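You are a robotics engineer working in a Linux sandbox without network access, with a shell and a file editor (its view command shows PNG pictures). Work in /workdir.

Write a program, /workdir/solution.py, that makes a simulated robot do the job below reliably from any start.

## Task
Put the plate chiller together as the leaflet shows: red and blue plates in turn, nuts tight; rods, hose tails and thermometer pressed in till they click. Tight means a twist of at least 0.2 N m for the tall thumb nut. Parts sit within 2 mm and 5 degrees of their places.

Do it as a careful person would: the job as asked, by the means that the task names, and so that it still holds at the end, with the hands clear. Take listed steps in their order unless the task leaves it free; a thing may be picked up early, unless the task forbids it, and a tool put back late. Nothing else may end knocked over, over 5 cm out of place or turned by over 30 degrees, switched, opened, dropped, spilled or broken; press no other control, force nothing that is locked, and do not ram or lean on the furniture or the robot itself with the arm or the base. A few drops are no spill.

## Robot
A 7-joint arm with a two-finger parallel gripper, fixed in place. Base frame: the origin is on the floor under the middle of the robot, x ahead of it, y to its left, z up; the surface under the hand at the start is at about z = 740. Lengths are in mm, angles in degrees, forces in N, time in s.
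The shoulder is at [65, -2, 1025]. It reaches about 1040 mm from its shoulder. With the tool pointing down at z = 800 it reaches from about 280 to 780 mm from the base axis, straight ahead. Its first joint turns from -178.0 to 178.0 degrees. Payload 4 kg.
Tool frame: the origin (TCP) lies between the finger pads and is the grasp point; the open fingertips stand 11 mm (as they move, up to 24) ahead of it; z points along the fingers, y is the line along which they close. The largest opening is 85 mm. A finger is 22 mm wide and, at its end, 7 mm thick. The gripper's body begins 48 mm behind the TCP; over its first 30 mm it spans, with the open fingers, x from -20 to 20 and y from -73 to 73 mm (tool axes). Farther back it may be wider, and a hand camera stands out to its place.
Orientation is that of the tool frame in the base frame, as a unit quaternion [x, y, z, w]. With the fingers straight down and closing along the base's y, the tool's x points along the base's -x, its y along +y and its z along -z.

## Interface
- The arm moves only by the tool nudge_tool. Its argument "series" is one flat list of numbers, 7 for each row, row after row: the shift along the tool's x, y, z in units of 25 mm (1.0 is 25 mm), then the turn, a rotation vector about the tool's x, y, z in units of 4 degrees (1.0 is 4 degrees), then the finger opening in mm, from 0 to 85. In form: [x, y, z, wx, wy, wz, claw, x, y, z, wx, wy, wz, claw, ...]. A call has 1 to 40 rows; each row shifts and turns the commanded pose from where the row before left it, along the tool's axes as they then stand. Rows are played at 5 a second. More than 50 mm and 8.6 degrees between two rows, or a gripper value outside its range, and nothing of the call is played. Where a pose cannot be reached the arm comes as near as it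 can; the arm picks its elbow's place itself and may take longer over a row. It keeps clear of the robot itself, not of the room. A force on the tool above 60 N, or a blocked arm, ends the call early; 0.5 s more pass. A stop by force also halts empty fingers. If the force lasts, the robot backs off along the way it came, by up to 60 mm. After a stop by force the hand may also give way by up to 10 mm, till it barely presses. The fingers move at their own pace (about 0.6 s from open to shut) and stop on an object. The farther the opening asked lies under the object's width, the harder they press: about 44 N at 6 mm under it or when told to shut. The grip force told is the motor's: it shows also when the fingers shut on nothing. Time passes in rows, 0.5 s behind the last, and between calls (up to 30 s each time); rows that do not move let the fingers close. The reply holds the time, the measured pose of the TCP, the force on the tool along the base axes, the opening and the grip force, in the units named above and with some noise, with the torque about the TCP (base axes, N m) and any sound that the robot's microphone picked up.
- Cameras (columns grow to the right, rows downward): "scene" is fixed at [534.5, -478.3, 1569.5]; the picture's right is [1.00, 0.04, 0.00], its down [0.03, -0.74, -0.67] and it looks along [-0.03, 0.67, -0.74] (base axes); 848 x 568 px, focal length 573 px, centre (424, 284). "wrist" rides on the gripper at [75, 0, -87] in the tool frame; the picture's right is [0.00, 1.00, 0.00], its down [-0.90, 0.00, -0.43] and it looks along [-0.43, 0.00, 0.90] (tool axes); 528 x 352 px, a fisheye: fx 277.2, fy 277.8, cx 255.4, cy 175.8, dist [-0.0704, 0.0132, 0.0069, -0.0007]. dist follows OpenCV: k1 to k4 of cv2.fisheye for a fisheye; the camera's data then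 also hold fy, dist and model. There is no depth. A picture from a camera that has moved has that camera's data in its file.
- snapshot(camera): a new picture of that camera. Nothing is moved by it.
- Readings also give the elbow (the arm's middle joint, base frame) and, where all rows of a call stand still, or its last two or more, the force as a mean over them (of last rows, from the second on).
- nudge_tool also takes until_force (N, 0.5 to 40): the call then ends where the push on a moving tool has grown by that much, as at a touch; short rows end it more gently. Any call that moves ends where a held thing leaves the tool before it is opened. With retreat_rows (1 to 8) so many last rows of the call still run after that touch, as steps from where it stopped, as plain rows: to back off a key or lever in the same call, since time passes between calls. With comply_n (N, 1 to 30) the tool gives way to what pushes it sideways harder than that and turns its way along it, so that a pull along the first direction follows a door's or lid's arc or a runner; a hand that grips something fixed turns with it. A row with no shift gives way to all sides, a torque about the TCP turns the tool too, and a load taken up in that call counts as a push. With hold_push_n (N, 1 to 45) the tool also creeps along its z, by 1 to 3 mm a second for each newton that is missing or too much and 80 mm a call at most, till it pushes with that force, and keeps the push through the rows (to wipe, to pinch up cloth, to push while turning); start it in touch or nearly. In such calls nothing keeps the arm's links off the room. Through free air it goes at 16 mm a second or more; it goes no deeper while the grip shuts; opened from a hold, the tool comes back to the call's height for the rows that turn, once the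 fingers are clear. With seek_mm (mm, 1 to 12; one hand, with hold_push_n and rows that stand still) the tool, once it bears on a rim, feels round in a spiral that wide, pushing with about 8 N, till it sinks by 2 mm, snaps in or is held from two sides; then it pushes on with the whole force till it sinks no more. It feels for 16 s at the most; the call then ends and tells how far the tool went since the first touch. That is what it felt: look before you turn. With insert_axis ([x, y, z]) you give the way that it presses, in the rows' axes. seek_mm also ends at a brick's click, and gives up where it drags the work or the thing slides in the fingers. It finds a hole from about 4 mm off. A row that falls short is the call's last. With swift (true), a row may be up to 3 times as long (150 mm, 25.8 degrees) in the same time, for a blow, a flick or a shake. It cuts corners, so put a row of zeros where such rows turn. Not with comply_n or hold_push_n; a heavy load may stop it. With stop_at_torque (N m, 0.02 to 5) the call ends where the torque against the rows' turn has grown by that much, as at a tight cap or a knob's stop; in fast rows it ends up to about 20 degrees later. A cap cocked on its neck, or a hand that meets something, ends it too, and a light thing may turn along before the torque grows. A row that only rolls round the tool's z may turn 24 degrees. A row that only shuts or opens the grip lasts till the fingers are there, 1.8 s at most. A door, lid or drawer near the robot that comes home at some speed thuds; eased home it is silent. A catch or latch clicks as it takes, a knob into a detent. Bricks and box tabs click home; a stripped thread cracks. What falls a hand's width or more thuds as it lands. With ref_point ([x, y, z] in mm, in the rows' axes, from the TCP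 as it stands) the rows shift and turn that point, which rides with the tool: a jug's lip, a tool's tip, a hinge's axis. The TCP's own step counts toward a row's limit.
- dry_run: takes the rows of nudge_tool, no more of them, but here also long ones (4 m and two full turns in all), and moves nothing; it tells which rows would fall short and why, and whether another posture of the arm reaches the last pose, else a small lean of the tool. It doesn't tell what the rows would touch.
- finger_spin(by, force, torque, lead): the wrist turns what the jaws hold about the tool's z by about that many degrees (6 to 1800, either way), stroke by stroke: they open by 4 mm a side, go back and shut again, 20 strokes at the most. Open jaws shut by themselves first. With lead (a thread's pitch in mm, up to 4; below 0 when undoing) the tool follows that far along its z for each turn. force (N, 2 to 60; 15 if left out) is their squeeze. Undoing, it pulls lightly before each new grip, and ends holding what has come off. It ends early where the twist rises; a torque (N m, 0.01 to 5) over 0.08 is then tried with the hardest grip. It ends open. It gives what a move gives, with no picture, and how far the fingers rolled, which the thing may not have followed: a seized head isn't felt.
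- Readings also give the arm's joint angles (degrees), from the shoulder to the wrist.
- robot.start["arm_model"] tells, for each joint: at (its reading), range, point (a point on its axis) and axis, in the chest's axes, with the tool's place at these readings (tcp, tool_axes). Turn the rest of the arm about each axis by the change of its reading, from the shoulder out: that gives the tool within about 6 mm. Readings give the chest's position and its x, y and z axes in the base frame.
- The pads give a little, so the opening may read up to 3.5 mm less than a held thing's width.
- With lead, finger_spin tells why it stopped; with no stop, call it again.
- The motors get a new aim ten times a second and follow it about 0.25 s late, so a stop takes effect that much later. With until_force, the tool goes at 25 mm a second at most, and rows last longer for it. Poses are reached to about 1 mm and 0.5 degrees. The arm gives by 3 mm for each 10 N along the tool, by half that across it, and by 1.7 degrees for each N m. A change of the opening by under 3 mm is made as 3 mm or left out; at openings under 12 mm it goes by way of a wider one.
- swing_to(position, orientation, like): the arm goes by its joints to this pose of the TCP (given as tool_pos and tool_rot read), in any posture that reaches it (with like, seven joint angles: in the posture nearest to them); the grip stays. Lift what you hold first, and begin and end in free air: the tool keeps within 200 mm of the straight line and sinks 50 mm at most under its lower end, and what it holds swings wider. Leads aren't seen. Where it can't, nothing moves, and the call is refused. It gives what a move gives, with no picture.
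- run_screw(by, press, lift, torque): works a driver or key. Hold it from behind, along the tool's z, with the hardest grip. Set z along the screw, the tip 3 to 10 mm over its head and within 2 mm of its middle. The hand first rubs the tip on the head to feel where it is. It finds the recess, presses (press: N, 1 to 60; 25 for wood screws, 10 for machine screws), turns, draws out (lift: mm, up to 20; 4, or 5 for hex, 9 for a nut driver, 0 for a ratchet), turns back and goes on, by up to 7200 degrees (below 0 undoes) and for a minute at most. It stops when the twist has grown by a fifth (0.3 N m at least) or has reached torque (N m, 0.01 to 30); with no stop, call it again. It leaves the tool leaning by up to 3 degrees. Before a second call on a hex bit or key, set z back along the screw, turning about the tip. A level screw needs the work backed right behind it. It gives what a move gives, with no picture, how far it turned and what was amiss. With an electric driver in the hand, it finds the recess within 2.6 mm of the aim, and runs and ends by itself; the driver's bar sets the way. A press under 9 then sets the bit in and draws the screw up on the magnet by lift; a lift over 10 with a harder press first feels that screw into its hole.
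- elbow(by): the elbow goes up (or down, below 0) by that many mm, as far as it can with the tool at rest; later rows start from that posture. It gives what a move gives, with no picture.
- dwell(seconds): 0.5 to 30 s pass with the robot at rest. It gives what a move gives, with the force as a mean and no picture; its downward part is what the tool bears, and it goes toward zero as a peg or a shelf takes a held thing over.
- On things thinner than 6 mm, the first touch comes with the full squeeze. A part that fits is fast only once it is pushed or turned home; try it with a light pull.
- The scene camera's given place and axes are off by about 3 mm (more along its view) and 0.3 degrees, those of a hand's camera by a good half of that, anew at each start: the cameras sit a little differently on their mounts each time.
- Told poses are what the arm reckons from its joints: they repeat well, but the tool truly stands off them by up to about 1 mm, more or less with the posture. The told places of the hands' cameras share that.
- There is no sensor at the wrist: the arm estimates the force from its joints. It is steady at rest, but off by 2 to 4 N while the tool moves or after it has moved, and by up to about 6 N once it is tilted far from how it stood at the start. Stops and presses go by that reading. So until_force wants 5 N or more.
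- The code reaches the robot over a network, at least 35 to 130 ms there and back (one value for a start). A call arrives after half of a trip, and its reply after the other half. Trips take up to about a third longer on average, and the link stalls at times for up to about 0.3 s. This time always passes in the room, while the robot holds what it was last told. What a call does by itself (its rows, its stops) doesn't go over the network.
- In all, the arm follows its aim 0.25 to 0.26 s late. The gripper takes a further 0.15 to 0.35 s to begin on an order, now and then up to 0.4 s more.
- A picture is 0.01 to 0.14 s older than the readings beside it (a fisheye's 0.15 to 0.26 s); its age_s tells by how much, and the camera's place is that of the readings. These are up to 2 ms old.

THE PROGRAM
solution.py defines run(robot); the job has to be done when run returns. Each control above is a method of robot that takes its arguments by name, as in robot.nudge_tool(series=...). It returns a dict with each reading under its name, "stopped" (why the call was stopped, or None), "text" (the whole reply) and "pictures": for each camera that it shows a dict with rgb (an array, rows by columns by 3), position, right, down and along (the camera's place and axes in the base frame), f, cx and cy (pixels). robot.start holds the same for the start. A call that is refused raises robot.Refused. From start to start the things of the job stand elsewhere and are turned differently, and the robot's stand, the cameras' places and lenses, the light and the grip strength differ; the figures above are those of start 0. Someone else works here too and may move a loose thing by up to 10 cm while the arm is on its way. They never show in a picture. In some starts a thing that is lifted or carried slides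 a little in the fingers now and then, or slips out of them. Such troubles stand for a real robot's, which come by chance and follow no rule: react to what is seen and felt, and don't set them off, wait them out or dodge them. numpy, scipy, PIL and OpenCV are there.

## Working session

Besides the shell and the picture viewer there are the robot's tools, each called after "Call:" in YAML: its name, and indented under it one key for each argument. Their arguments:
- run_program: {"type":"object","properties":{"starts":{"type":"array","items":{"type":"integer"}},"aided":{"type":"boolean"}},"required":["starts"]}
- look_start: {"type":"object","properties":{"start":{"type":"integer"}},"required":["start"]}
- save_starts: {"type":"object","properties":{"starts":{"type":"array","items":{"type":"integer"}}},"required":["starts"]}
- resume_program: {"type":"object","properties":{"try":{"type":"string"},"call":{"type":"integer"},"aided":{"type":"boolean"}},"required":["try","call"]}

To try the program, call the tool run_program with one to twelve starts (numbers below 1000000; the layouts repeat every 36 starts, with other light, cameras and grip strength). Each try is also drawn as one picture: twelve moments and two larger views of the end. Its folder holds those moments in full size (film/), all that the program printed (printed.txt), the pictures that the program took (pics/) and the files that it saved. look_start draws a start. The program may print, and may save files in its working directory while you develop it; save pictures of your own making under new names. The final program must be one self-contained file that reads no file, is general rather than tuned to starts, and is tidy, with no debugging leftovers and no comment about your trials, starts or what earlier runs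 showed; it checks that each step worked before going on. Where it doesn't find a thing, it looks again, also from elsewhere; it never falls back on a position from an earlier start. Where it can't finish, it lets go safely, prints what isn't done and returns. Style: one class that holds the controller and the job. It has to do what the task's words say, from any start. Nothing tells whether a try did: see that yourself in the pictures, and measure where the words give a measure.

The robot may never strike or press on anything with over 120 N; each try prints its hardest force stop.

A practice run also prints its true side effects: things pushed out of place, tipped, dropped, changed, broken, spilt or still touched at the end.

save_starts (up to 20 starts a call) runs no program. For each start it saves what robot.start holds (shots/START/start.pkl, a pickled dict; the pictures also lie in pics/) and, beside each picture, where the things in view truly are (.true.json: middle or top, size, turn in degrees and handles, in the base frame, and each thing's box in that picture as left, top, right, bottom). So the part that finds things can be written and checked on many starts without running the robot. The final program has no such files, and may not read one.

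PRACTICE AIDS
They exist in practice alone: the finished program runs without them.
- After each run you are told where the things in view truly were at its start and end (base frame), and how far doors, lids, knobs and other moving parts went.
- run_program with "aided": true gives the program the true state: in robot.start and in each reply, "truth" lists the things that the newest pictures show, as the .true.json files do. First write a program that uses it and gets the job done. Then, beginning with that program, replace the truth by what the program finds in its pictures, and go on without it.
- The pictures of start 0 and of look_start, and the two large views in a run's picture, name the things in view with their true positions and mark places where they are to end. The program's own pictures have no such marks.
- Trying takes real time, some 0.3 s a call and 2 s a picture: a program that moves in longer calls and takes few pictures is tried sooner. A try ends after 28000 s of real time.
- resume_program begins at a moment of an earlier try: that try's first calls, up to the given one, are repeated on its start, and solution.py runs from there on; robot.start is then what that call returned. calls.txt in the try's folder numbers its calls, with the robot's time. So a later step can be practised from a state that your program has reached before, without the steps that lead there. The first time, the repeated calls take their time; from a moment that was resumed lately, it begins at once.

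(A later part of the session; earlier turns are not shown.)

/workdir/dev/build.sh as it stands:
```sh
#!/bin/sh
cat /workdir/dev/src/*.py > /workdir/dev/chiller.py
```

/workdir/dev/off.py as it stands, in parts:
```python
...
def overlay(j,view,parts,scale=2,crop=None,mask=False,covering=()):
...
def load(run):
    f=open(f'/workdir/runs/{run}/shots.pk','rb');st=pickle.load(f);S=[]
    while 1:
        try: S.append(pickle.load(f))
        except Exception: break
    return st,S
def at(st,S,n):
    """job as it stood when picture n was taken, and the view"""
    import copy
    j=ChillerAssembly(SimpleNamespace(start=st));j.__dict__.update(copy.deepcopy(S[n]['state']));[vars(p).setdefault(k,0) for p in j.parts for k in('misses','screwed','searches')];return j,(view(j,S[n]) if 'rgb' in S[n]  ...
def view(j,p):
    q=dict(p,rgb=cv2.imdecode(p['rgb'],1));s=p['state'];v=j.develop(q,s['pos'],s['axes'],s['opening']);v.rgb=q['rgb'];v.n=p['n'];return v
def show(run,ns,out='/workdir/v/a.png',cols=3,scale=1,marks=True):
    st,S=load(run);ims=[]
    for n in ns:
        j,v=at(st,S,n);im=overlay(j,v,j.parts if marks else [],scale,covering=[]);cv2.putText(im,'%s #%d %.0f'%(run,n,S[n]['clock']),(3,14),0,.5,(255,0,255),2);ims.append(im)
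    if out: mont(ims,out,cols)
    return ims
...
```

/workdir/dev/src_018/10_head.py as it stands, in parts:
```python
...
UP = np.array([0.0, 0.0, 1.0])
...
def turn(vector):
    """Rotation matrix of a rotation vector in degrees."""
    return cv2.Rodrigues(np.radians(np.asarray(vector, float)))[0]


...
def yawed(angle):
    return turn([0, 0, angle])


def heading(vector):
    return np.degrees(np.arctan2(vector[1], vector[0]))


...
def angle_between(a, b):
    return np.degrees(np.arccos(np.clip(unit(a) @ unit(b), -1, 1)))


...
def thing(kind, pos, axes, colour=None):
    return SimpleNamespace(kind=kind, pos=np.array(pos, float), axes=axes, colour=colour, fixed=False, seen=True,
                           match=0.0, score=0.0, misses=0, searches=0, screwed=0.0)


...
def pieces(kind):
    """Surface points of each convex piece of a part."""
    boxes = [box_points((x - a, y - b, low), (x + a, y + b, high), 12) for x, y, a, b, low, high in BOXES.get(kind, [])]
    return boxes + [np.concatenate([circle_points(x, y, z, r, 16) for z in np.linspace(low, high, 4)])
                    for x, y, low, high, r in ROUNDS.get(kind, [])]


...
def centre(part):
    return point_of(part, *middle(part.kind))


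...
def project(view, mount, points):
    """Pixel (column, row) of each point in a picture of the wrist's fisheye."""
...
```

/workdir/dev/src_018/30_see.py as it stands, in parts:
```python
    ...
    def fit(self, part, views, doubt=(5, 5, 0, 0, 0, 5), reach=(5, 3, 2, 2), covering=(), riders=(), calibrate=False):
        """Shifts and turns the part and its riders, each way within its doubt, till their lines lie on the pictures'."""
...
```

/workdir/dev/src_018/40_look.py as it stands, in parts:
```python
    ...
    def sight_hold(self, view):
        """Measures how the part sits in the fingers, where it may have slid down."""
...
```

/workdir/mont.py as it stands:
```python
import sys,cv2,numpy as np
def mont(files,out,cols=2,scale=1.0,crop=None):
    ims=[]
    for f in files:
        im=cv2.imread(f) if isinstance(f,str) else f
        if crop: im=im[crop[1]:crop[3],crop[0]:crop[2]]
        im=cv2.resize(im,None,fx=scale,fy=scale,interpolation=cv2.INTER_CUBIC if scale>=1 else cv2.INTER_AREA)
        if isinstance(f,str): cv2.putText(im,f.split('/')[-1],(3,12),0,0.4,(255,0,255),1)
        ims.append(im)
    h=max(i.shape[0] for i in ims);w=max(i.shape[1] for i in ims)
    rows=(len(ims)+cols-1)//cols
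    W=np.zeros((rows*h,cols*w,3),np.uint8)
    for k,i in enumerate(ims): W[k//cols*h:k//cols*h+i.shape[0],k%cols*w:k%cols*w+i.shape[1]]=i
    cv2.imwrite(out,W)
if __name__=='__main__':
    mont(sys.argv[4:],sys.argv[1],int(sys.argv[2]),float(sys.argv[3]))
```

```bash
cd /workdir; awk '/install \(.nut/{c++} c>=1' runs/018_start90/log.txt | grep -v " twist " | cut -c1-200 | awk '/install \(.nut/{c++} c>=2' | head -120
```

```text
 741.5   install ('nut', None)
 741.5     take thumb nut [456.8 472.  740. ] y0.0 t0.0 m0.59 lean 0 open 42 cost 0.1
 744.6      travel: [456.4 472.2 825.2] e[-0.4  0.2  0.4] j[-28.  25. -20.]
 746.1      feel: short 0.8 at [457.4 471.9 803.6] e[ 0.6 -0.1  0.8] ()
 747.2      confirm: #60 True thumb nut [457.1 471.1 740. ] y0.0 t0.0 m0.52
 750.2      feel: short -0.2 at [457.3 471.  766.6] e[ 0.2 -0.1 -0.2] ()
 752.6     take: open 25.2 F40 at [ 0.   0.  27.8]
 754.5           > [456.9 471.4 900.2] F [-0.4, -0.8, -2.4] g 0.0 ['heard: thud', 'stopped in row 6: the held thing left the tool']
 754.5        !! send the thumb nut slipped out of the fingers [456.9 471.4 900.2] [ 37.7  52.  -29.5  57.6  23.6  75.5 -18.2]
 756.6    search thumb nut [456.9 471.4 872.4] y0.1 t0.0 m0.52
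 759.5       swing: [49.6 48.1 -0.4 56.8  0.3 75.3 -5. ]
 764.5      travel: [452.5 474.9 948.6] e[-0.2  0.   0.3] j[ 18. -13. -83.]
 773.9      travel: [461.1 467.7 948.7] e[ 0.1 -0.2  0.4] j[-22.  16.  82.]
 775.0     find_anywhere: thumb nut [262.  586.6 770.7] y122.4 t137.2 m0.34 s0.22 views [61, 62] cpu 76
 791.3      travel: [231.1 600.6 873. ] e[-0.2 -0.8  1.3] j[ 14. -12. -85.]
 797.1      travel: [248.6 568.1 873.2] e[ 0.9 -0.7  1.5] j[-8.  6. -4.]
 802.9      travel: [280.5 585.  873.4] e[ 0.2 -0.2  1.7] j[-27.  22.  80.]
 804.0     find_anywhere: thumb nut [237.4 597.3 756.2] y49.0 t83.3 m0.36 s0.23 views [63, 64, 65] cpu 85
 804.0    search: #65 thumb nut [237.4 597.3 759.2] y49.0 t83.3 m0.36
 804.0     take thumb nut [568.2 386.  740. ] y0.0 t0.0 m0.64 lean 0 open 42 cost 1.8
 815.9       swing: [68.8 50.3 -1.2 55.2  1.  74.7 92.2]
 819.9      travel: [567.7 385.3 824.3] e[-0.5 -0.7 -0.5] j[ 17. -15.  46.]
 821.5      feel: short -0.4 at [568.  385.6 802.4] e[-0.2 -0.4 -0.4] ()
 822.5      confirm: #66 True thumb nut [568.6 385.1 740. ] y0.0 t0.0 m0.53
 825.5      feel: short -0.9 at [568.1 384.8 765.9] e[-0.5 -0.3 -0.9] ()
 828.3     take: open 25.6 F40 at [ 0.4 -0.  26.2]
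 830.6      travel: [433.5 312.9 866.5] e[-0.6 -0.1 -0.7] j[ 22. -16.  34.]
 831.7      sight_hold: #67 at [ 0.4 -0.  32.5] m0.49 tilt 0.1
 831.7       confirm: #67 True base [495.2 311.1 740. ] y134.5 t0.0 m0.63
 833.7     line_up: miss [  0.3  -0.7 -21.7]
 835.7          > [435.6 314.  843.4] F [0.0, -0.6, -3.5] g 24.4 ['stopped in row 7: touch']
 835.7     feel: short 7.6 at [435.6 314.  843.4] e[1.1 0.7 7.6] (6.0, 3.0)
 839.0       confirm: #68 True base [495.  311.3 740. ] y134.7 t0.0 m0.60
 839.0     lies_right: True d[ 0.6  0.1 -0.2] thumb nut [434.8 313.2 805.1] y-45.3 t0.0 m0.56
 839.0   install: done cpu 86 wall 2056
 840.6    travel: [434.  313.4 866.6] e[-0.2  0.3  0.6] j[ 17. -12.  44.]
 841.7     confirm: #69 True base [495.  311.3 740. ] y134.6 t0.0 m0.61
 844.4    feel: short 0.1 at [433.8 312.4 841.7] e[-0.4 -0.7  0.1] ()
 925.8   install ('nut', None)
 925.8     take thumb nut [745.7 177.9 740. ] y0.0 t0.0 m0.61 lean 0 open 42 cost 0.0
 929.4       swing: [ 39.5  32.3  -0.7  90.7   0.6  57.  -21.2]
 933.2      travel: [745.5 178.1 824.8] e[-0.2  0.2 -0. ] j[ 1. -1.  1.]
 934.7      feel: short -0.4 at [745.7 178.  802.4] e[ 0.   0.1 -0.4] ()
 935.8      confirm: #70 True thumb nut [745.5 176.7 740. ] y0.0 t0.0 m0.52
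 938.7      feel: short -0.4 at [745.6 176.6 766.4] e[ 0.1 -0.1 -0.4] ()
 941.3     take: open 25.2 F0 at [ 0. -0. 27.]
 946.2       swing: [29.3 32.2 -0.8 85.5  0.6 62.2 -0.9]
 947.2      travel: [496.4 250.7 870.5] e[0.4 0.2 2.5] j[-1.  1. -1.]
 948.3      sight_hold: #71 at [-0.1 -0.1 45.2] m0.32 tilt 0.0
 948.3       confirm: #71 True base [494.6 311.5 740. ] y134.4 t0.0 m0.60
 950.2     line_up: miss [ -0.1  -0.9 -21.1]
 951.4          > [495.9 251.8 870.4] F [-1.4, -2.6, 0.2] g 24.8 ['stopped in row 3: touch']
 951.4     feel: short 21.9 at [495.9 251.8 870.4] e[-0.   0.6 21.9] (6.0, 3.0)
 957.0          > [498.2 255.4 856. ] F [1.8, 0.7, -1.1] g 24.8 ['the tool went since the first touch: [2.3, 3.8, -14.4]', 'stopped in row 8: it sank and bears again, or is held from two sides']
 957.0     press: 9 [498.2 255.4 856. ] F[1.8, 0.7, -1.1] clicked True
 958.2          > [498.2 255.5 856. ] F [1.3, 0.4, -1.1] g 24.8 ['stopped in row 3: touch']
 958.2     feel: short 7.5 at [498.2 255.5 856. ] e[0.  0.1 7.5] (6.0, 3.0)
 961.6       confirm: #72 True base [494.6 311.5 740. ] y134.5 t0.0 m0.54
 961.6     lies_right: False d[ 0.  -0.1  0.1] thumb nut [495.5 250.6 805.4] y-45.5 t0.0 m0.12
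 961.6     !! set_nut the thumb nut does not sit on its stud [498.3 255.7 865.6] [29.2 36.3 -1.2 90.6  0.8 51.8 -1.3]
 962.7    search thumb nut [495.5 250.7 805.3] y-45.5 t0.0 m0.32
 967.7      travel: [492.7 255.7 948.6] e[-0.1  0.3  0.3] j[ 22. -12. -80.]
 977.1      travel: [498.5 245.6 948.4] e[ 0.3 -0.4  0.1] j[-22.  13.  80.]
 978.2     find_anywhere: thumb nut [500.5 282.3 824.9] y-78.8 t169.6 m0.33 s0.17 views [73, 74] cpu 98
 996.9      travel: [485.  305.8 922.5] e[0.2 0.1 0. ] j[ 22. -14. -82.]
1002.7      travel: [477.4 270.5 922.4] e[ 0.2  0.5 -0.1] j[-1.  1. -1.]
1008.5      travel: [512.9 263.2 922.1] e[ 0.   0.8 -0.4] j[-24.  16.  80.]
1009.6     find_anywhere: thumb nut [500.9 283.1 829.5] y30.2 t171.3 m0.28 s0.17 views [75, 76, 77] cpu 107
1009.6    search: #77 thumb nut [500.9 283.1 829.5] y30.2 t171.3 m0.28
1009.6     plan_turn: to [633.9 237.4 764.1] lean 54 width 26 cpu 109
1009.6     take thumb nut [500.9 283.1 829.5] y30.2 t171.3 m0.28 lean 45 open 42 cost 9.5
1024.2      travel: [498.3 331.9 869.4] e[ 0.2 -0.1  0.6] j[-0. 29. 41.]
1025.8      feel: short 0.9 at [498.3 316.4 854.6] e[ 0.2 -0.1  1.3] ()
1026.9      confirm: #78 False thumb nut [500.9 283.1 829.5] y30.2 t171.3 m0.28
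1026.9      !! take the thumb nut is not where it was [498.2 316.6 853.8] [ 50.3  69.5  -0.8  39.1  28.6 107.3  38.9]
1028.1    search thumb nut [500.9 283.1 829.5] y30.2 t171.3 m0.28
1034.5      travel: [496.7 286.6 948.8] e[0.4 0.  0.5] j[ 23. -14. -80.]
1043.9      travel: [501.8 277.4 949. ] e[-0.3 -0.1  0.7] j[-21.  13.  80.]
1045.0     find_anywhere: thumb nut [493.1 268.  807.5] y136.4 t74.3 m0.40 s0.21 views [79, 80] cpu 121
1065.3      travel: [485.3 301.6 922.9] e[0.4 0.1 0.9] j[ 24. -15. -81.]
1071.2      travel: [476.8 265.7 923.4] e[-0.2 -0.1  1.4] j[ 0. -0.  0.]
1077.0      travel: [512.4 258.1 923.5] e[-0.2  0.1  1.5] j[-21.  14.  82.]
1078.1     find_anywhere: thumb nut [501.2 283.1 828.9] y33.1 t168.8 m0.31 s0.19 views [81, 82, 83] cpu 136
1078.1    search: #83 thumb nut [501.2 283.1 828.9] y33.1 t168.8 m0.31
1078.1     plan_turn: to [633.6 237.6 762.9] lean 59 width 26 cpu 138
1078.1     take thumb nut [501.2 283.1 828.9] y33.1 t168.8 m0.31 lean 30 open 42 cost 8.9
1097.8      travel: [480.2 313.2 881.1] e[0.1 0.9 1.4] j[-8. 34. 51.]
1099.4      feel: short 0.8 at [485.7 302.8 861.6] e[ 0.1 -0.   1. ] ()
1100.5      confirm: #84 False thumb nut [501.2 283.1 828.9] y33.1 t168.8 m0.27
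1100.5      !! take the thumb nut is not where it was [485.6 303.2 861.8] [47.3 46.9 -7.2 79.2 34.8 71.1 50.4]
1101.6    search thumb nut [501.2 283.1 828.9] y33.1 t168.8 m0.27
1109.0      travel: [495.2 287.9 949.4] e[-0.5  0.3  1.1] j[ 25. -14. -79.]
1118.4      travel: [501.8 278.7 950.1] e[0.3 0.2 1.8] j[-19.  12.  81.]
1119.5     find_anywhere: thumb nut [489.8 268.4 807.7] y2.7 t79.5 m0.55 s0.32 views [85, 86] cpu 150
1139.5      travel: [483.1 301.5 920.5] e[-0.1  0.3 -0.5] j[ 25. -16. -80.]
1145.3      travel: [475.2 265.5 920.5] e[-0.2 -0.  -0.5] j[ 2. -1.  0.]
1151.1      travel: [510.6 257.7 921. ] e[-0.4  0.  -0. ] j[-20.  13.  82.]
1152.2     find_anywhere: thumb nut [489.1 269.7 806.7] y59.5 t77.2 m0.47 s0.22 views [87, 88, 89] cpu 167
1152.2    search: #89 thumb nut [489.1 269.7 807.2] y59.5 t77.2 m0.47
1152.2     plan_turn: to [437.5 228.3 765.6] lean 0 width 26 cpu 169
1152.2     take thumb nut [489.1 269.7 807.2] y59.5 t77.2 m0.47 lean 0 open 42 cost 6.8
1175.4      travel: [499.2 283.9 882.4] e[ 0.1 -0.1 -1. ] j[-3.  2. 20.]
1177.0      feel: short -0.9 at [498.9 284.5 860.5] e[-0.2  0.5 -0.9] ()
1178.1      confirm: #90 True thumb nut [489.8 269.  807.2] y59.4 t77.2 m0.55
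1181.3           > [499.5 283.5 828.8] F [2.9, -0.5, 0.3] g 41.6 ['stopped in row 7: touch']
1181.3      feel: short 4.6 at [499.5 283.5 828.8] e[-0.3  0.2  4.6] ()
1181.3      !! take the fingers met something beside the thumb nut [499.5 283.5 828.8] [31.2 42.  -2.6 87.5  2.4 50.7 19.8]
1182.7    search thumb nut [489.8 269.  807.2] y59.4 t77.2 m0.55
1188.7      travel: [494.8 284.5 948.3] e[0.4 0.1 0. ] j[ 25. -15. -79.]
1198.1      travel: [500.4 275.7 948. ] e[ 0.2  0.4 -0.3] j[-18.  11.  82.]
1199.2     find_anywhere: None views [91, 92] cpu 182
1215.4     travel: [ 229.3  584.3 1066.7] e[ 2.5  2.8 -0.4] j[-12.   7.  -6.]
1219.4     travel: [ 475.   442.9 1066.8] e[ 2.3  0.6 -0.3] j[-1.  1. -1.]
1223.4     travel: [ 629.2  206.1 1067.4] e[ 0.6 -0.7  0.3] j[ 7. -4.  3.]
1227.7     travel: [ 658.4  -75.1 1068.2] e[-2.2 -1.2  1.1] j[15. -8.  6.]
1231.5     travel: [ 413.9   19.4 1043.5] e[-1.5  1.   0.4] j[ 9.  2. -2.]
1235.1     travel: [ 357.3  198.1 1043.9] e[0.5 1.9 0.8] j[-7. -0. -0.]
1238.7     travel: [ 217.1  322.1 1043.2] e[1.1 2.5 0.1] j[-22.  -2.   2.]
1239.8     find_anywhere: thumb nut [509.  577.7 746.2] y30.0 t42.6 m0.29 s0.16 views [91, 92, 93, 94, 95, 96, 97, 98, 99] cpu 205
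1267.8       swing: [  78.6   45.4    1.1   81.1   56.2   52.3 -106.6]
```

```bash
cd /workdir; sh dev/build.sh; cd dev; cat > /tmp/v.py <<'E'
import sys; sys.path.insert(0,'/workdir/dev')
from off import *
st,S=load('018_start90');ims=[]
for n in (67,71):
    j,v=at(st,S,n);p=j.held
    P=centre(p)
    ims.append(overlay(j,v,[],4,crop=(P,(480,480))))
    j.sight_hold(v);print(j.held_at,p.match)
    ims.append(overlay(j,v,[p],4,crop=(P,(480,480))))
    j,v=at(st,S,n);p=j.held
    res=[]
    for sl in range(0,22,3):
      for tl in (-30,-15,0,15,30):
        t=thing('nut',p.pos-sl*UP,p.axes);hub=j.pos+j.axes[:,2]*20
        R=turn(j.axes[:,1]*tl);t.pos=hub+R@(t.pos-hub);t.axes=R@t.axes
        j.fit(t,[v],(1,1,2,4,4,0));res.append((t.match,sl,tl,t))
    res.sort(key=lambda r:-r[0])
    for m,sl,tl,t in res[:6]: print(n,'%.2f'%m,sl,tl,(t.pos-j.pos)@j.axes,angle_between(t.axes[:,2],UP).round(1))
    ims.append(overlay(j,v,[res[0][3]],4,crop=(P,(480,480))))
mont(ims,'/workdir/v/a.png',3)
E
python3 /tmp/v.py
```

```text
[ 0.4 -0.  32.5] 0.4868805008354552
67 0.57 6 0 [-0.  -0.3 31.9] 0.9
67 0.55 3 0 [ 0.4 -0.3 30.6] 1.5
67 0.51 9 0 [ 0.1 -0.1 33.6] 1.0
67 0.42 6 15 [ 3.5 -0.4 33.1] 13.1
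67 0.37 3 -15 [-2.  -0.1 29.5] 15.5
67 0.36 9 15 [ 4.  -0.4 34.8] 13.5
[-0.1 -0.1 45.2] 0.3168962103912271
71 0.63 18 15 [ 7.2  0.6 45.7] 16.4
71 0.63 21 15 [ 7.2  0.5 45.9] 16.8
71 0.34 18 0 [ 0.  -0.1 45.2] 0.8
71 0.31 21 -30 [-14.   -0.4  44.9] 30.8
71 0.30 15 0 [ 0.2 -0.  42.2] 0.9
71 0.27 18 30 [12.3 -0.5 42.1] 29.4
```

View /workdir/v/a.png

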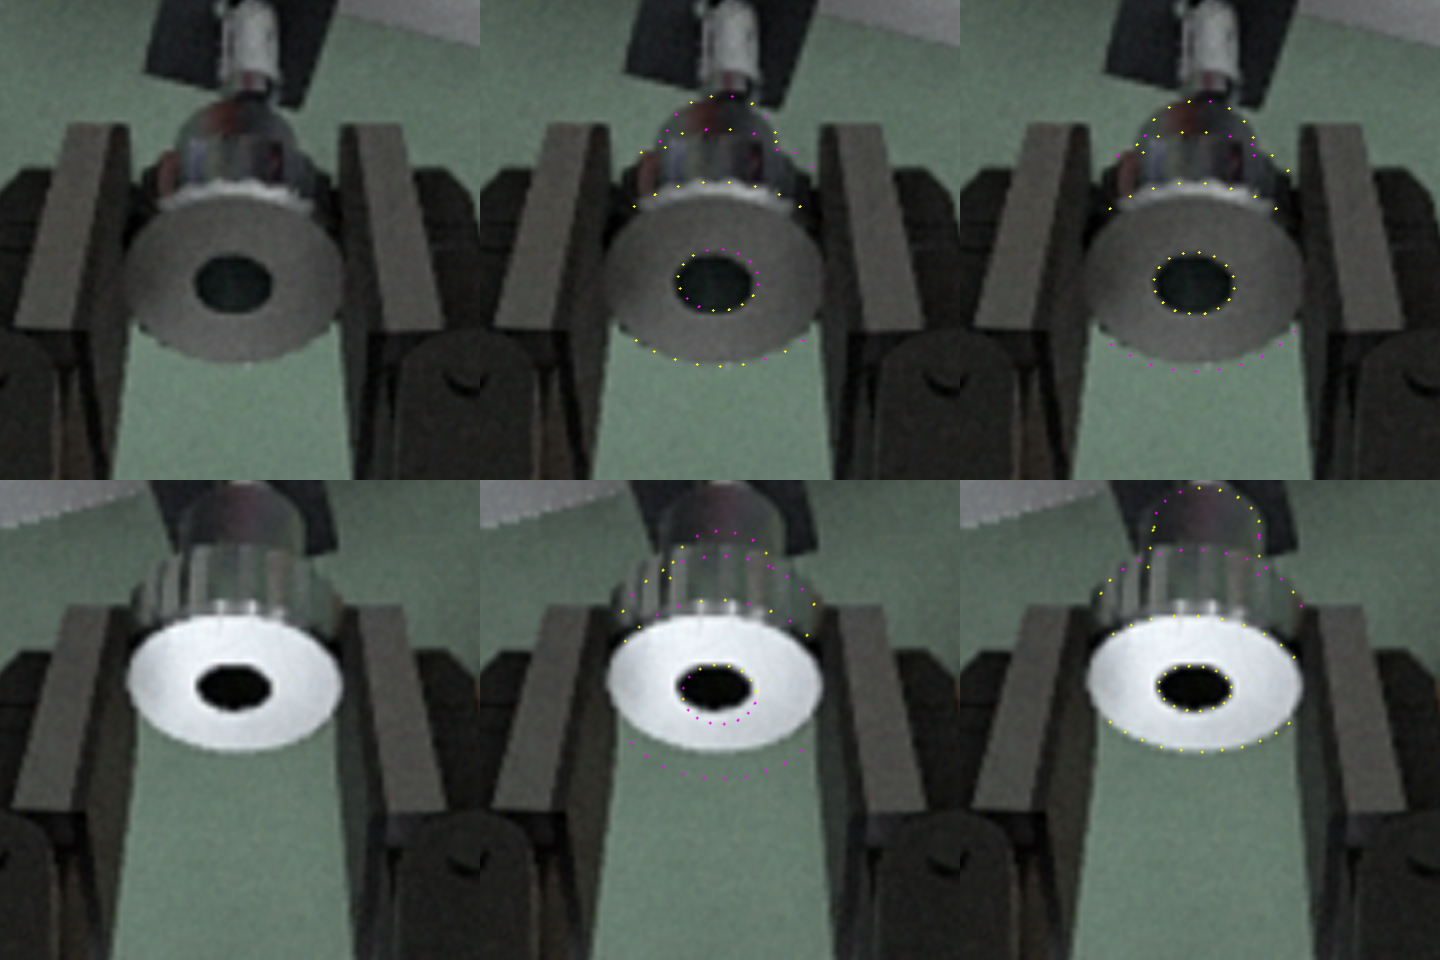

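```bash
cd /workdir; awk '$1>1239' runs/018_start90/log.txt | grep -v "travel:\|swing:" | cut -c1-190 | head -70; cd dev; cat > /tmp/v.py <<'E'
import sys; sys.path.insert(0,'/workdir/dev')
from off import *
show('018_start90',[63,64,65,91,92,100,101,102,94],cols=3)
E
python3 /tmp/v.py
```

```text
      leaflet [621.7 393.9 740. ] y-45.9 t28.7 m0.58
      pressure plate [317.8 226.4 740. ] y134.2 t0.0 m0.71
      base [495.3 311.8 740. ] y134.3 t0.0 m0.77
      block [471.8  81.8 740. ] y-44.7 t0.0 m0.80
      red gasket plate [130.8 506.4 754. ] y112.6 t0.0 m0.76
      red gasket plate [289.5 573.4 754. ] y112.6 t0.0 m0.76
      red gasket plate [368.8 606.8 754. ] y112.8 t0.0 m0.71
      red gasket plate [209.8 539.8 754. ] y112.8 t0.0 m0.72
      blue gasket plate [822.8  75.4 754. ] y126.0 t0.0 m0.76
      blue gasket plate [892.8 125.5 754. ] y125.7 t0.0 m0.71
      blue gasket plate [683.2 -25.  754. ] y125.9 t0.0 m0.76
      blue gasket plate [753.   25.2 754. ] y125.8 t0.0 m0.73
      guide rod [538.6  55.  754. ] y-44.7 t0.0 m0.60
      guide rod [444.5 148.6 754. ] y-44.7 t0.0 m0.60
      red hose tail [623.2 166.2 749. ] y-176.9 t90.0 m0.55
      red hose tail [499.  -44.2 749. ] y122.7 t90.0 m0.49
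      blue hose tail [480.  149.1 749. ] y-4.9 t90.0 m0.53
      blue hose tail [593.8 109.3 749. ] y-109.1 t90.0 m0.55
      thermometer [356.3 401.9 741.5] y66.3 t42.6 m0.59
      thumb nut [568.2 386.  740. ] y0.0 t0.0 m0.64
      thumb nut [392.   51.2 740. ] y0.0 t0.0 m0.63
      thumb nut [745.7 177.9 740. ] y0.0 t0.0 m0.61
      thumb nut [456.8 472.  740. ] y0.0 t0.0 m0.59
      red rack [249.8 556.6 740. ] y112.6 t0.0 m0.00
      blue rack [788.   50.2 740. ] y126.0 t0.0 m0.00
1239.8     find_anywhere: thumb nut [509.  577.7 746.2] y30.0 t42.6 m0.29 s0.16 views [91, 92, 93, 94, 95, 96, 97, 98, 99] cpu 205
1283.6     find_anywhere: None views [100, 101, 102] cpu 219
1283.6     !! search a thumb nut is not to be seen [496.5 539.4 925.1] [50.4 65.1 -4.3 19.   4.1 96.  90.1]
1299.1    search thumb nut [565.3 362.3 807.2] y59.4 t77.2 m0.55
1317.8     find_anywhere: None views [103, 104] cpu 229
1355.6     find_anywhere: None views [103, 104, 105, 106, 107, 108, 109, 110, 111] cpu 241
1355.6     !! search a thumb nut is not to be seen [ 170.9  337.5 1042.5] [ 53.9  -4.6 -15.8 114.3  -2.5  52.3   3.2]
1368.3    search thumb nut [446.5 345.6 807.2] y59.4 t77.2 m0.55
1383.3     find_anywhere: None views [112, 113] cpu 247
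1423.2     find_anywhere: thumb nut [535.1 592.8 752.7] y-116.4 t90.0 m0.46 s0.18 views [112, 113, 114, 115, 116, 117, 118, 119, 120] cpu 268
1457.9     find_anywhere: None views [121, 122, 123] cpu 285
1457.9     !! search a thumb nut is not to be seen [502.2 535.7 921.5] [50.6 65.2  1.5 19.3 -1.2 95.6 45.9]
1475.1    search thumb nut [544.8 276.8 807.2] y59.4 t77.2 m0.55
1494.7     find_anywhere: None views [124, 125] cpu 293
1537.5     find_anywhere: thumb nut [536.1 580.3 753.6] y150.4 t83.6 m0.30 s0.06 views [124, 125, 126, 127, 128, 129, 130, 131, 132] cpu 313
1574.3     find_anywhere: None views [133, 134, 135] cpu 329
1574.3     !! search a thumb nut is not to be seen [496.4 539.2 923.9] [ 47.7  65.3 -21.3  20.7  19.5  94.9  41.5]
1590.5    search thumb nut [519.8 394.1 807.2] y59.4 t77.2 m0.55
1607.2     find_anywhere: None views [136, 137] cpu 343
1655.4     find_anywhere: thumb nut [515.2 581.8 746.2] y0.1 t79.9 m0.29 s0.14 views [136, 137, 138, 139, 140, 141, 142, 143, 144] cpu 364
1691.6     find_anywhere: thumb nut [511.  600.3 746.8] y-45.2 t72.0 m0.58 s0.25 views [145, 146, 147] cpu 382
1691.6    search: #147 thumb nut [511.  600.3 746.8] y-45.2 t72.0 m0.58
1691.6     plan_turn: to [139.7 622.4 767.7] lean 58 width 26 cpu 383
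1691.6     take thumb nut [237.4 597.3 759.2] y49.0 t83.3 m0.36 lean 25 open 42 cost 20.6
1716.1      feel: short -0.8 at [273.7 601.9 808.3] e[-0.8  0.1 -0.5] ()
1717.2      confirm: #148 False thumb nut [237.4 597.3 759.2] y49.0 t83.3 m0.21
1717.2      !! take the thumb nut is not where it was [274.4 602.1 809.1] [ 54.1  74.6 -32.4  29.5   9.5  92.  -61.1]
1719.0    search thumb nut [237.4 597.3 759.2] y49.0 t83.3 m0.21
1735.5     find_anywhere: thumb nut [238.6 598.  749.6] y6.3 t77.8 m0.51 s0.21 views [149, 150] cpu 393
1772.1     find_anywhere: thumb nut [236.9 598.1 757.1] y72.1 t76.2 m0.33 s0.22 views [151, 152, 153] cpu 403
1772.1    search: #153 thumb nut [236.9 598.1 759.2] y72.1 t76.2 m0.33
1772.1     plan_turn: to [140.6 622.8 769.6] lean 56 width 26 cpu 404
1772.1     take thumb nut [236.9 598.1 759.2] y72.1 t76.2 m0.33 lean 20 open 42 cost 19.0
1795.5      feel: short -0.6 at [270.3 602.3 811.6] e[-0.3  0.7 -0.5] ()
1796.6      confirm: #154 False thumb nut [236.9 598.1 759.2] y72.1 t76.2 m0.16
1796.6      !! take the thumb nut is not where it was [270.7 602.4 812.1] [ 68.8  67.4  21.6  39.7 -35.5  88.8 -46.7]
1800.0  END cpu 404
```

View /workdir/v/a.png

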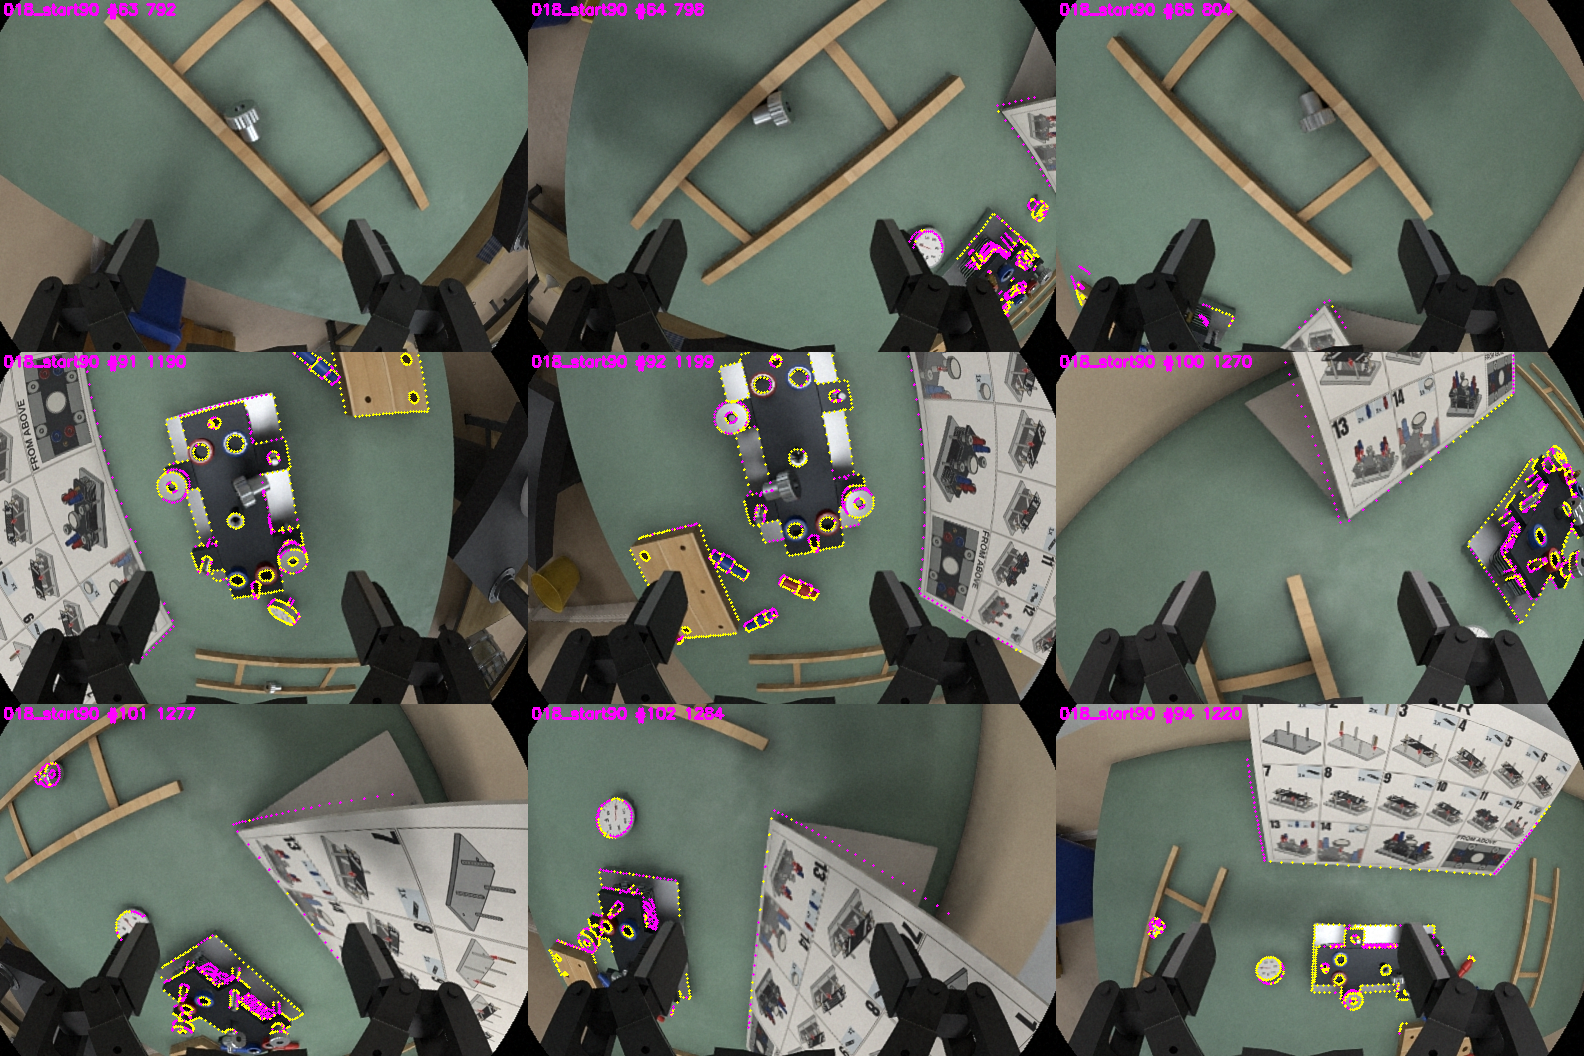

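```bash
cd /workdir/dev; cat > /tmp/v.py <<'E'
import sys; sys.path.insert(0,'/workdir/dev')
from off import *
st,S=load('018_start90');ims=[]
j,_=at(st,S,63);V=[view(j,S[n]) for n in (63,64,65)]
rack=[p for p in j.parts if p.kind=='rack' and p.colour=='red'][0]
def draw(v,p):
    im=cv2.resize(v.rgb[...,::-1],None,fx=1.4,fy=1.4)
    for q in pieces(p.kind):
        for u in project(v,j.mount,q@p.axes.T+p.pos): cv2.circle(im,tuple(np.int32(u*1.4)),1,(255,0,255),-1)
    return im
ims+=[draw(v,rack) for v in V[:2]]
print(rack.pos,heading(rack.axes[:,0]));print(j.fit(rack,V,(8,8,0,0,0,3),(8,5,3,2)),rack.pos,heading(rack.axes[:,0]))
ims+=[draw(v,rack) for v in V[:2]]
leaf=j.parts[0]
def ray(v,u):
    from scipy.optimize import least_squares
    r=least_squares(lambda p:project(v,j.mount,np.r_[p,740.][None])[0]-u,[500,600]);return np.r_[r.x,740]
for n,u in ((100,(1246-1056,403-352)),(101,(387,731-704)),(102,(937-528,848-704))):
    v=view(j,S[n]);P=ray(v,np.array(u,float));print(n,P,(P-leaf.pos)@yawed(heading(leaf.axes[:,0])))
ims+=[draw(view(j,S[n]),leaf) for n in (100,102)]
mont(ims,'/workdir/v/a.png',2)
E
python3 /tmp/v.py
```

```text
[249.8 556.6 740. ] 112.60024329069614
0.49397422686819464 [248.4 561.5 740. ] 114.12862765629384
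100 [620.  674.7 740. ] [-202.9  194.1    0. ]
101 [619.3 674.7 740. ] [-203.4  193.5    0. ]
102 [619.9 675.5 740. ] [-203.5  194.6    0. ]
```

View /workdir/v/a.png

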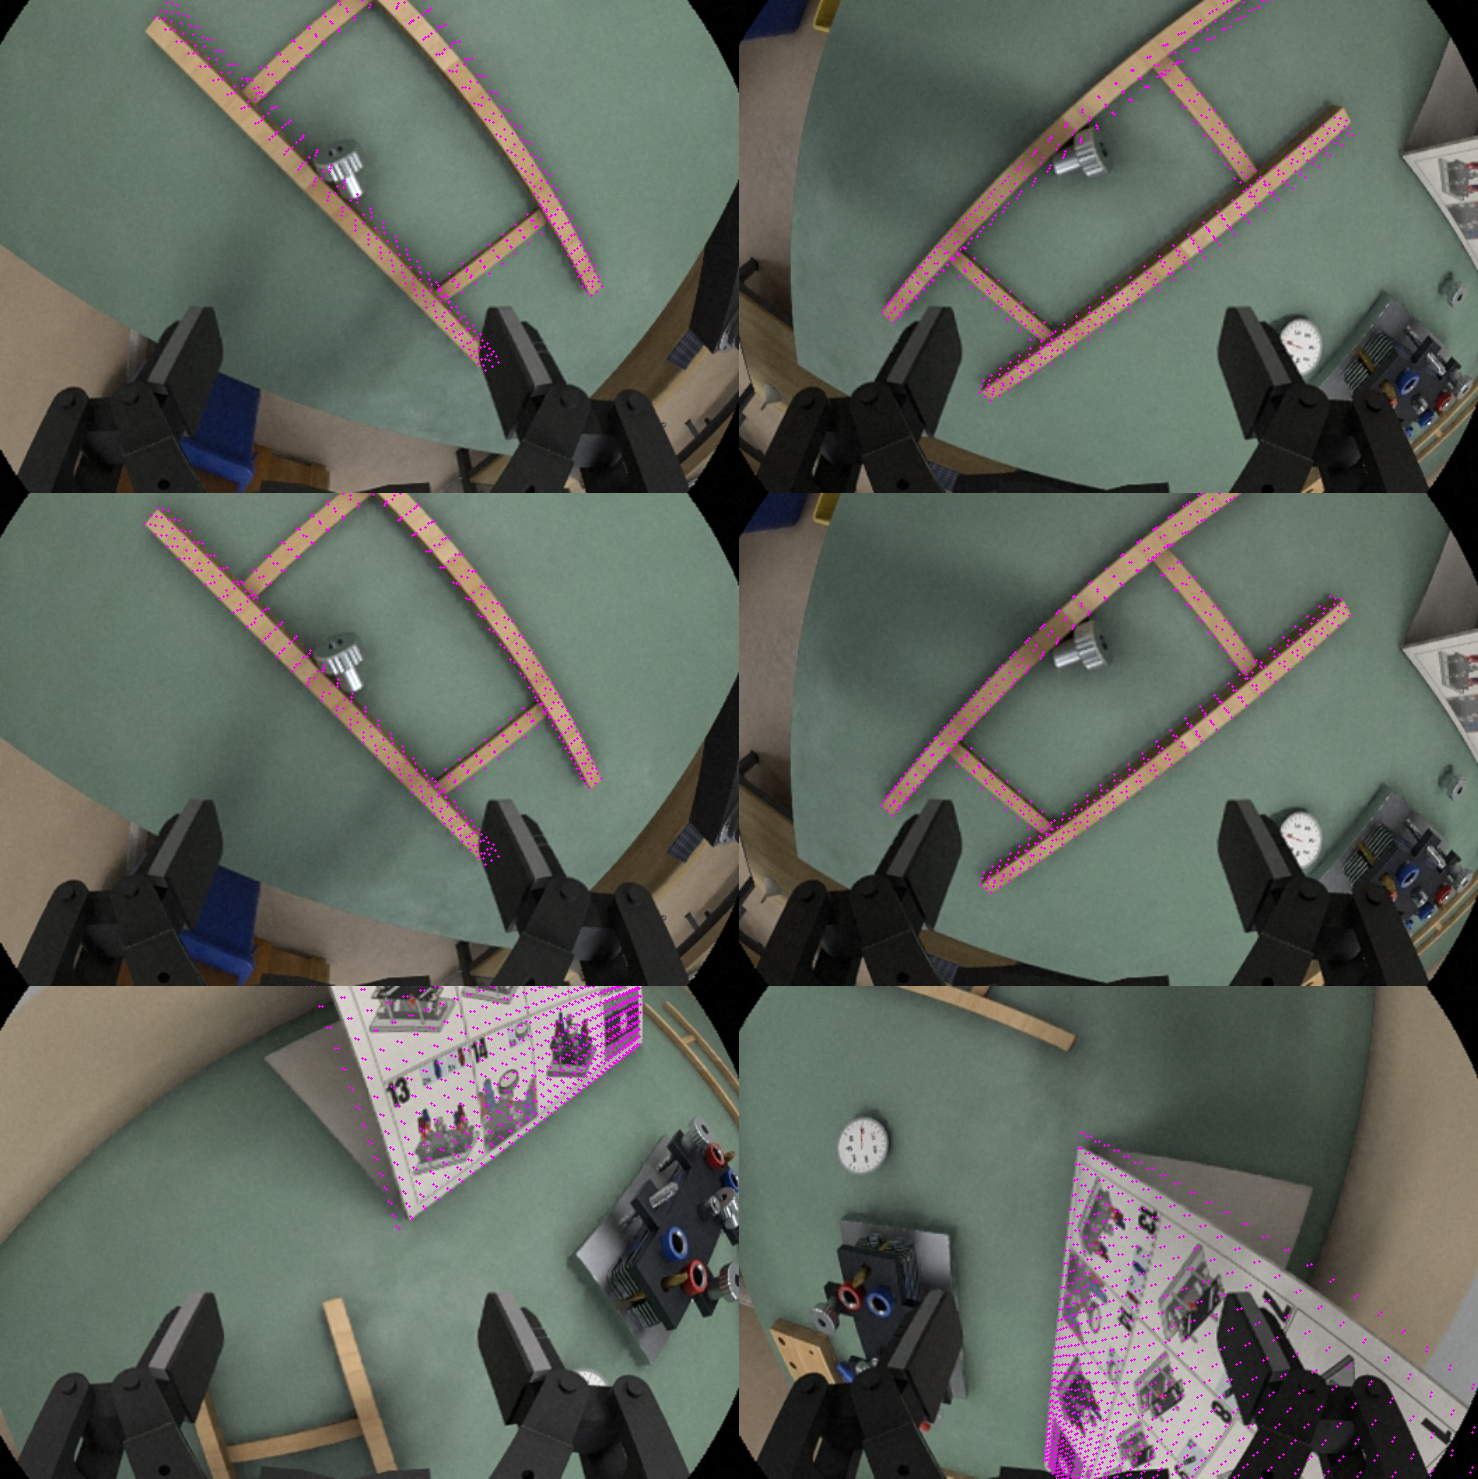

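```bash
cd /workdir; grep -H "confirm: .*\(thermometer\|hose tail\)" runs/01[678]_*/log.txt | sed -E 's/runs\/(.*)\/log.txt: *[0-9.]+ +confirm: /\1 /' | awk '{print}' | cut -c1-120 > /tmp/conf.txt; wc -l /tmp/conf.txt; grep thermo /tmp/conf.txt | awk '{print $1,$2,$3,$(NF-1),$NF}' | tr '\n' ';'; echo; grep -v thermo /tmp/conf.txt | awk '{print $1,$2,$3,$(NF-1),$NF}' | sed 's/_start/s/; s/True/T/' | tr '\n' ';'
```

```text
178 /tmp/conf.txt
016_start25 #114 True t42.6 m0.39;016_start27 #102 True t42.6 m0.60;018_start47 #94 False t0.4 m0.11;018_start51 #103 False t42.6 m0.23;018_start51 #106 False t42.6 m0.15;018_start51 #112 False t42.6 m0.20;018_start51 #118 False t42.6 m0.16;018_start51 #124 False t42.6 m0.16;018_start51 #130 False t42.6 m0.20;018_start51 #136 False t42.6 m0.18;018_start51 #142 False t42.6 m0.17;018_start51 #148 False t42.6 m0.20;018_start51 #154 False t42.6 m0.17;018_start59 #94 False t42.6 m0.32;018_start59 #97 True t42.6 m0.35;018_start59 #98 False t42.6 m0.28;018_start59 #101 True t42.6 m0.78;018_start65 #98 True t42.6 m0.39;018_start66 #98 True t42.6 m0.65;018_start66 #104 True t90.6 m0.55;018_start66 #110 True t90.9 m0.53;018_start66 #111 True t42.6 m0.74;018_start67 #97 True t42.6 m0.53;018_start78 #113 True t42.6 m0.68;018_start93 #114 True t0.5 m0.75;
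016s25 #84 T t90.0 m0.53;016s25 #85 False t90.0 m0.28;016s25 #88 T t90.0 m0.48;016s25 #89 T t90.0 m0.50;016s25 #90 T t0.0 m0.52;016s25 #92 T t90.0 m0.46;016s25 #93 T t0.0 m0.52;016s25 #95 T t90.0 m0.42;016s25 #96 T t90.0 m0.48;016s25 #97 T t90.0 m0.46;016s25 #98 T t0.0 m0.46;016s25 #101 T t90.0 m0.38;016s25 #102 T t90.0 m0.56;016s25 #103 T t0.0 m0.50;016s25 #105 T t91.0 m0.51;016s25 #106 False t90.0 m0.23;016s25 #111 T t90.0 m0.43;016s25 #112 T t0.0 m0.49;016s26 #101 T t90.0 m0.52;016s26 #102 T t90.0 m0.39;016s26 #103 T t0.0 m0.47;016s27 #80 T t90.0 m0.44;016s27 #81 T t0.0 m0.42;016s27 #86 T t90.0 m0.44;016s27 #87 T t0.0 m0.48;016s27 #89 T t90.0 m0.51;016s27 #90 False t90.0 m0.24;016s27 #93 T t90.0 m0.33;016s27 #94 T t0.0 m0.49;016s27 #96 T t90.0 m0.46;016s27 #97 T t0.0 m0.47;016s27 #99 T t90.0 m0.46;016s27 #100 T t0.0 m0.39;016s3 #75 T t90.0 m0.56;016s3 #78 T t90.0 m0.55;016s3 #79 T t90.0 m0.40;016s3 #80 T t0.0 m0.47;016s3 #82 T t90.0 m0.42;016s3 #83 T t0.0 m0.52;016s32 #93 False t90.0 m0.11;016s34 #122 T t90.0 m0.48;016s34 #123 T t90.0 m0.49;016s34 #124 T t90.0 m0.45;016s34 #127 False t90.0 m0.17;016s34 #130 T t90.0 m0.49;016s34 #133 T t90.0 m0.54;016s34 #136 T t90.0 m0.49;018s47 #76 False t90.0 m0.05;018s47 #82 T t90.0 m0.56;018s47 #83 T t0.0 m0.53;018s47 #85 T t85.8 m0.59;018s47 #86 T t0.0 m0.51;018s47 #88 T t90.0 m0.51;018s47 #89 T t0.0 m0.50;018s47 #91 T t90.0 m0.57;018s47 #92 T t0.0 m0.52;018s51 #79 T t90.0 m0.45;018s51 #80 False t90.0 m0.34;018s51 #83 T t90.0 m0.39;018s51 #84 T t90.0 m0.40;018s51 #85 T t0.0 m0.38;018s51 #87 False t82.0 m0.00;018s51 #93 T t90.0 m0.40;018s51 #94 T t0.0 m0.36;018s51 #96 T t90.0 m0.49;018s51 #97 T t0.0 m0.35;018s51 #99 T t99.2 m0.42;018s51 #100 T t90.0 m0.45;018s51 #101 T t0.0 m0.37;018s59 #77 T t90.0 m0.61;018s59 #78 T t0.0 m0.52;018s59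 #80 T t90.0 m0.47;018s59 #81 T t0.0 m0.52;018s59 #83 T t90.0 m0.45;018s59 #84 T t90.0 m0.36;018s59 #85 T t0.0 m0.51;018s59 #87 T t90.0 m0.61;018s59 #90 T t90.0 m0.50;018s59 #91 T t90.0 m0.43;018s59 #92 T t0.0 m0.52;018s65 #81 T t90.0 m0.41;018s65 #82 T t0.0 m0.55;018s65 #84 T t90.0 m0.44;018s65 #85 False t90.0 m0.33;018s65 #88 T t90.0 m0.33;018s65 #89 T t0.0 m0.53;018s65 #91 T t90.0 m0.52;018s65 #92 T t90.0 m0.33;018s65 #93 T t0.0 m0.45;018s65 #95 T t90.0 m0.49;018s65 #96 T t0.0 m0.45;018s66 #84 T t90.0 m0.49;018s66 #85 T t0.0 m0.54;018s66 #87 T t90.0 m0.45;018s66 #88 T t90.0 m0.38;018s66 #89 T t0.0 m0.53;018s66 #91 T t90.0 m0.39;018s66 #92 T t0.0 m0.50;018s66 #94 T t90.0 m0.48;018s66 #95 T t90.0 m0.45;018s66 #96 T t0.0 m0.48;018s67 #84 T t90.0 m0.50;018s67 #85 T t90.0 m0.41;018s67 #86 T t0.0 m0.53;018s67 #88 T t90.0 m0.46;018s67 #89 T t0.0 m0.50;018s67 #91 T t90.0 m0.53;018s67 #92 T t0.0 m0.54;018s67 #94 T t90.0 m0.56;018s67 #95 T t0.0 m0.48;018s71 #85 T t90.0 m0.34;018s71 #86 T t0.0 m0.48;018s71 #88 T t90.0 m0.48;018s71 #89 T t0.0 m0.45;018s71 #91 T t90.0 m0.45;018s71 #92 T t90.0 m0.46;018s71 #93 T t0.0 m0.43;018s71 #95 T t90.0 m0.48;018s71 #96 T t90.0 m0.33;018s71 #97 T t0.0 m0.41;018s78 #87 T t90.0 m0.50;018s78 #88 False t90.0 m0.30;018s78 #91 T t90.0 m0.48;018s78 #92 False t90.0 m0.00;018s78 #98 T t90.0 m0.49;018s78 #99 T t0.0 m0.54;018s78 #101 T t90.0 m0.49;018s78 #102 T t90.0 m0.39;018s78 #103 T t0.0 m0.52;018s78 #105 T t90.0 m0.39;018s78 #106 T t90.0 m0.48;018s78 #107 T t0.0 m0.55;018s78 #109 T t90.0 m0.42;018s78 #110 T t90.0 m0.49;018s78 #111 T t0.0 m0.54;018s85 #87 T t90.0 m0.48;018s85 #88 T t0.0 m0.50;018s85 #90 T t90.0 m0.53;018s85 #91 T t0.0 m0.51;018s85 #93 T t90.0 m0.50;018s85 #94 T t0.0 m0.43;018s85 #96 T t90.0 m0.44;018s85 #97 T t0.0 m0.39;018s93 #95 T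 t90.0 m0.42;018s93 #96 T t0.0 m0.49;018s93 #98 False t90.0 m0.01;018s93 #104 T t90.0 m0.49;018s93 #105 T t0.0 m0.50;018s93 #107 T t90.0 m0.51;018s93 #108 T t90.0 m0.41;018s93 #109 T t0.0 m0.45;018s93 #111 T t90.0 m0.49;018s93 #112 T t0.0 m0.44;
```

```bash
cd /workdir/dev; cat > /tmp/v.py <<'E'
import sys; sys.path.insert(0,'/workdir/dev')
from off import *
ims=[]
for run,n,k in [('018_start51',103,'thermometer'),('018_start59',94,'thermometer'),('018_start65',98,'thermometer'),('018_start78',113,'thermometer'),('018_start59',101,'thermometer'),('018_start66',104,'thermometer'),
  ('018_start51',80,'tail'),('018_start65',85,'tail'),('018_start78',88,'tail'),('018_start71',85,'tail'),('018_start59',77,'tail'),('018_start59',78,'tail')]:
    st,S=load(run);j,v=at(st,S,n)
    p=min((p for p in j.parts if p.kind==k and not p.fixed),key=lambda p:np.linalg.norm(centre(p)-j.pos-50*j.axes[:,2]))
    j.fit(p,[v],(3,3,0,0,0,4))
    im=overlay(j,v,[p],3,crop=(centre(p),(390,390)));cv2.putText(im,f'{run} {n} {p.match:.2f}',(3,14),0,.5,(255,0,255),1);ims.append(im)
mont(ims,'/workdir/v/a.png',4)
E
python3 /tmp/v.py
```

```text
(no output)
```

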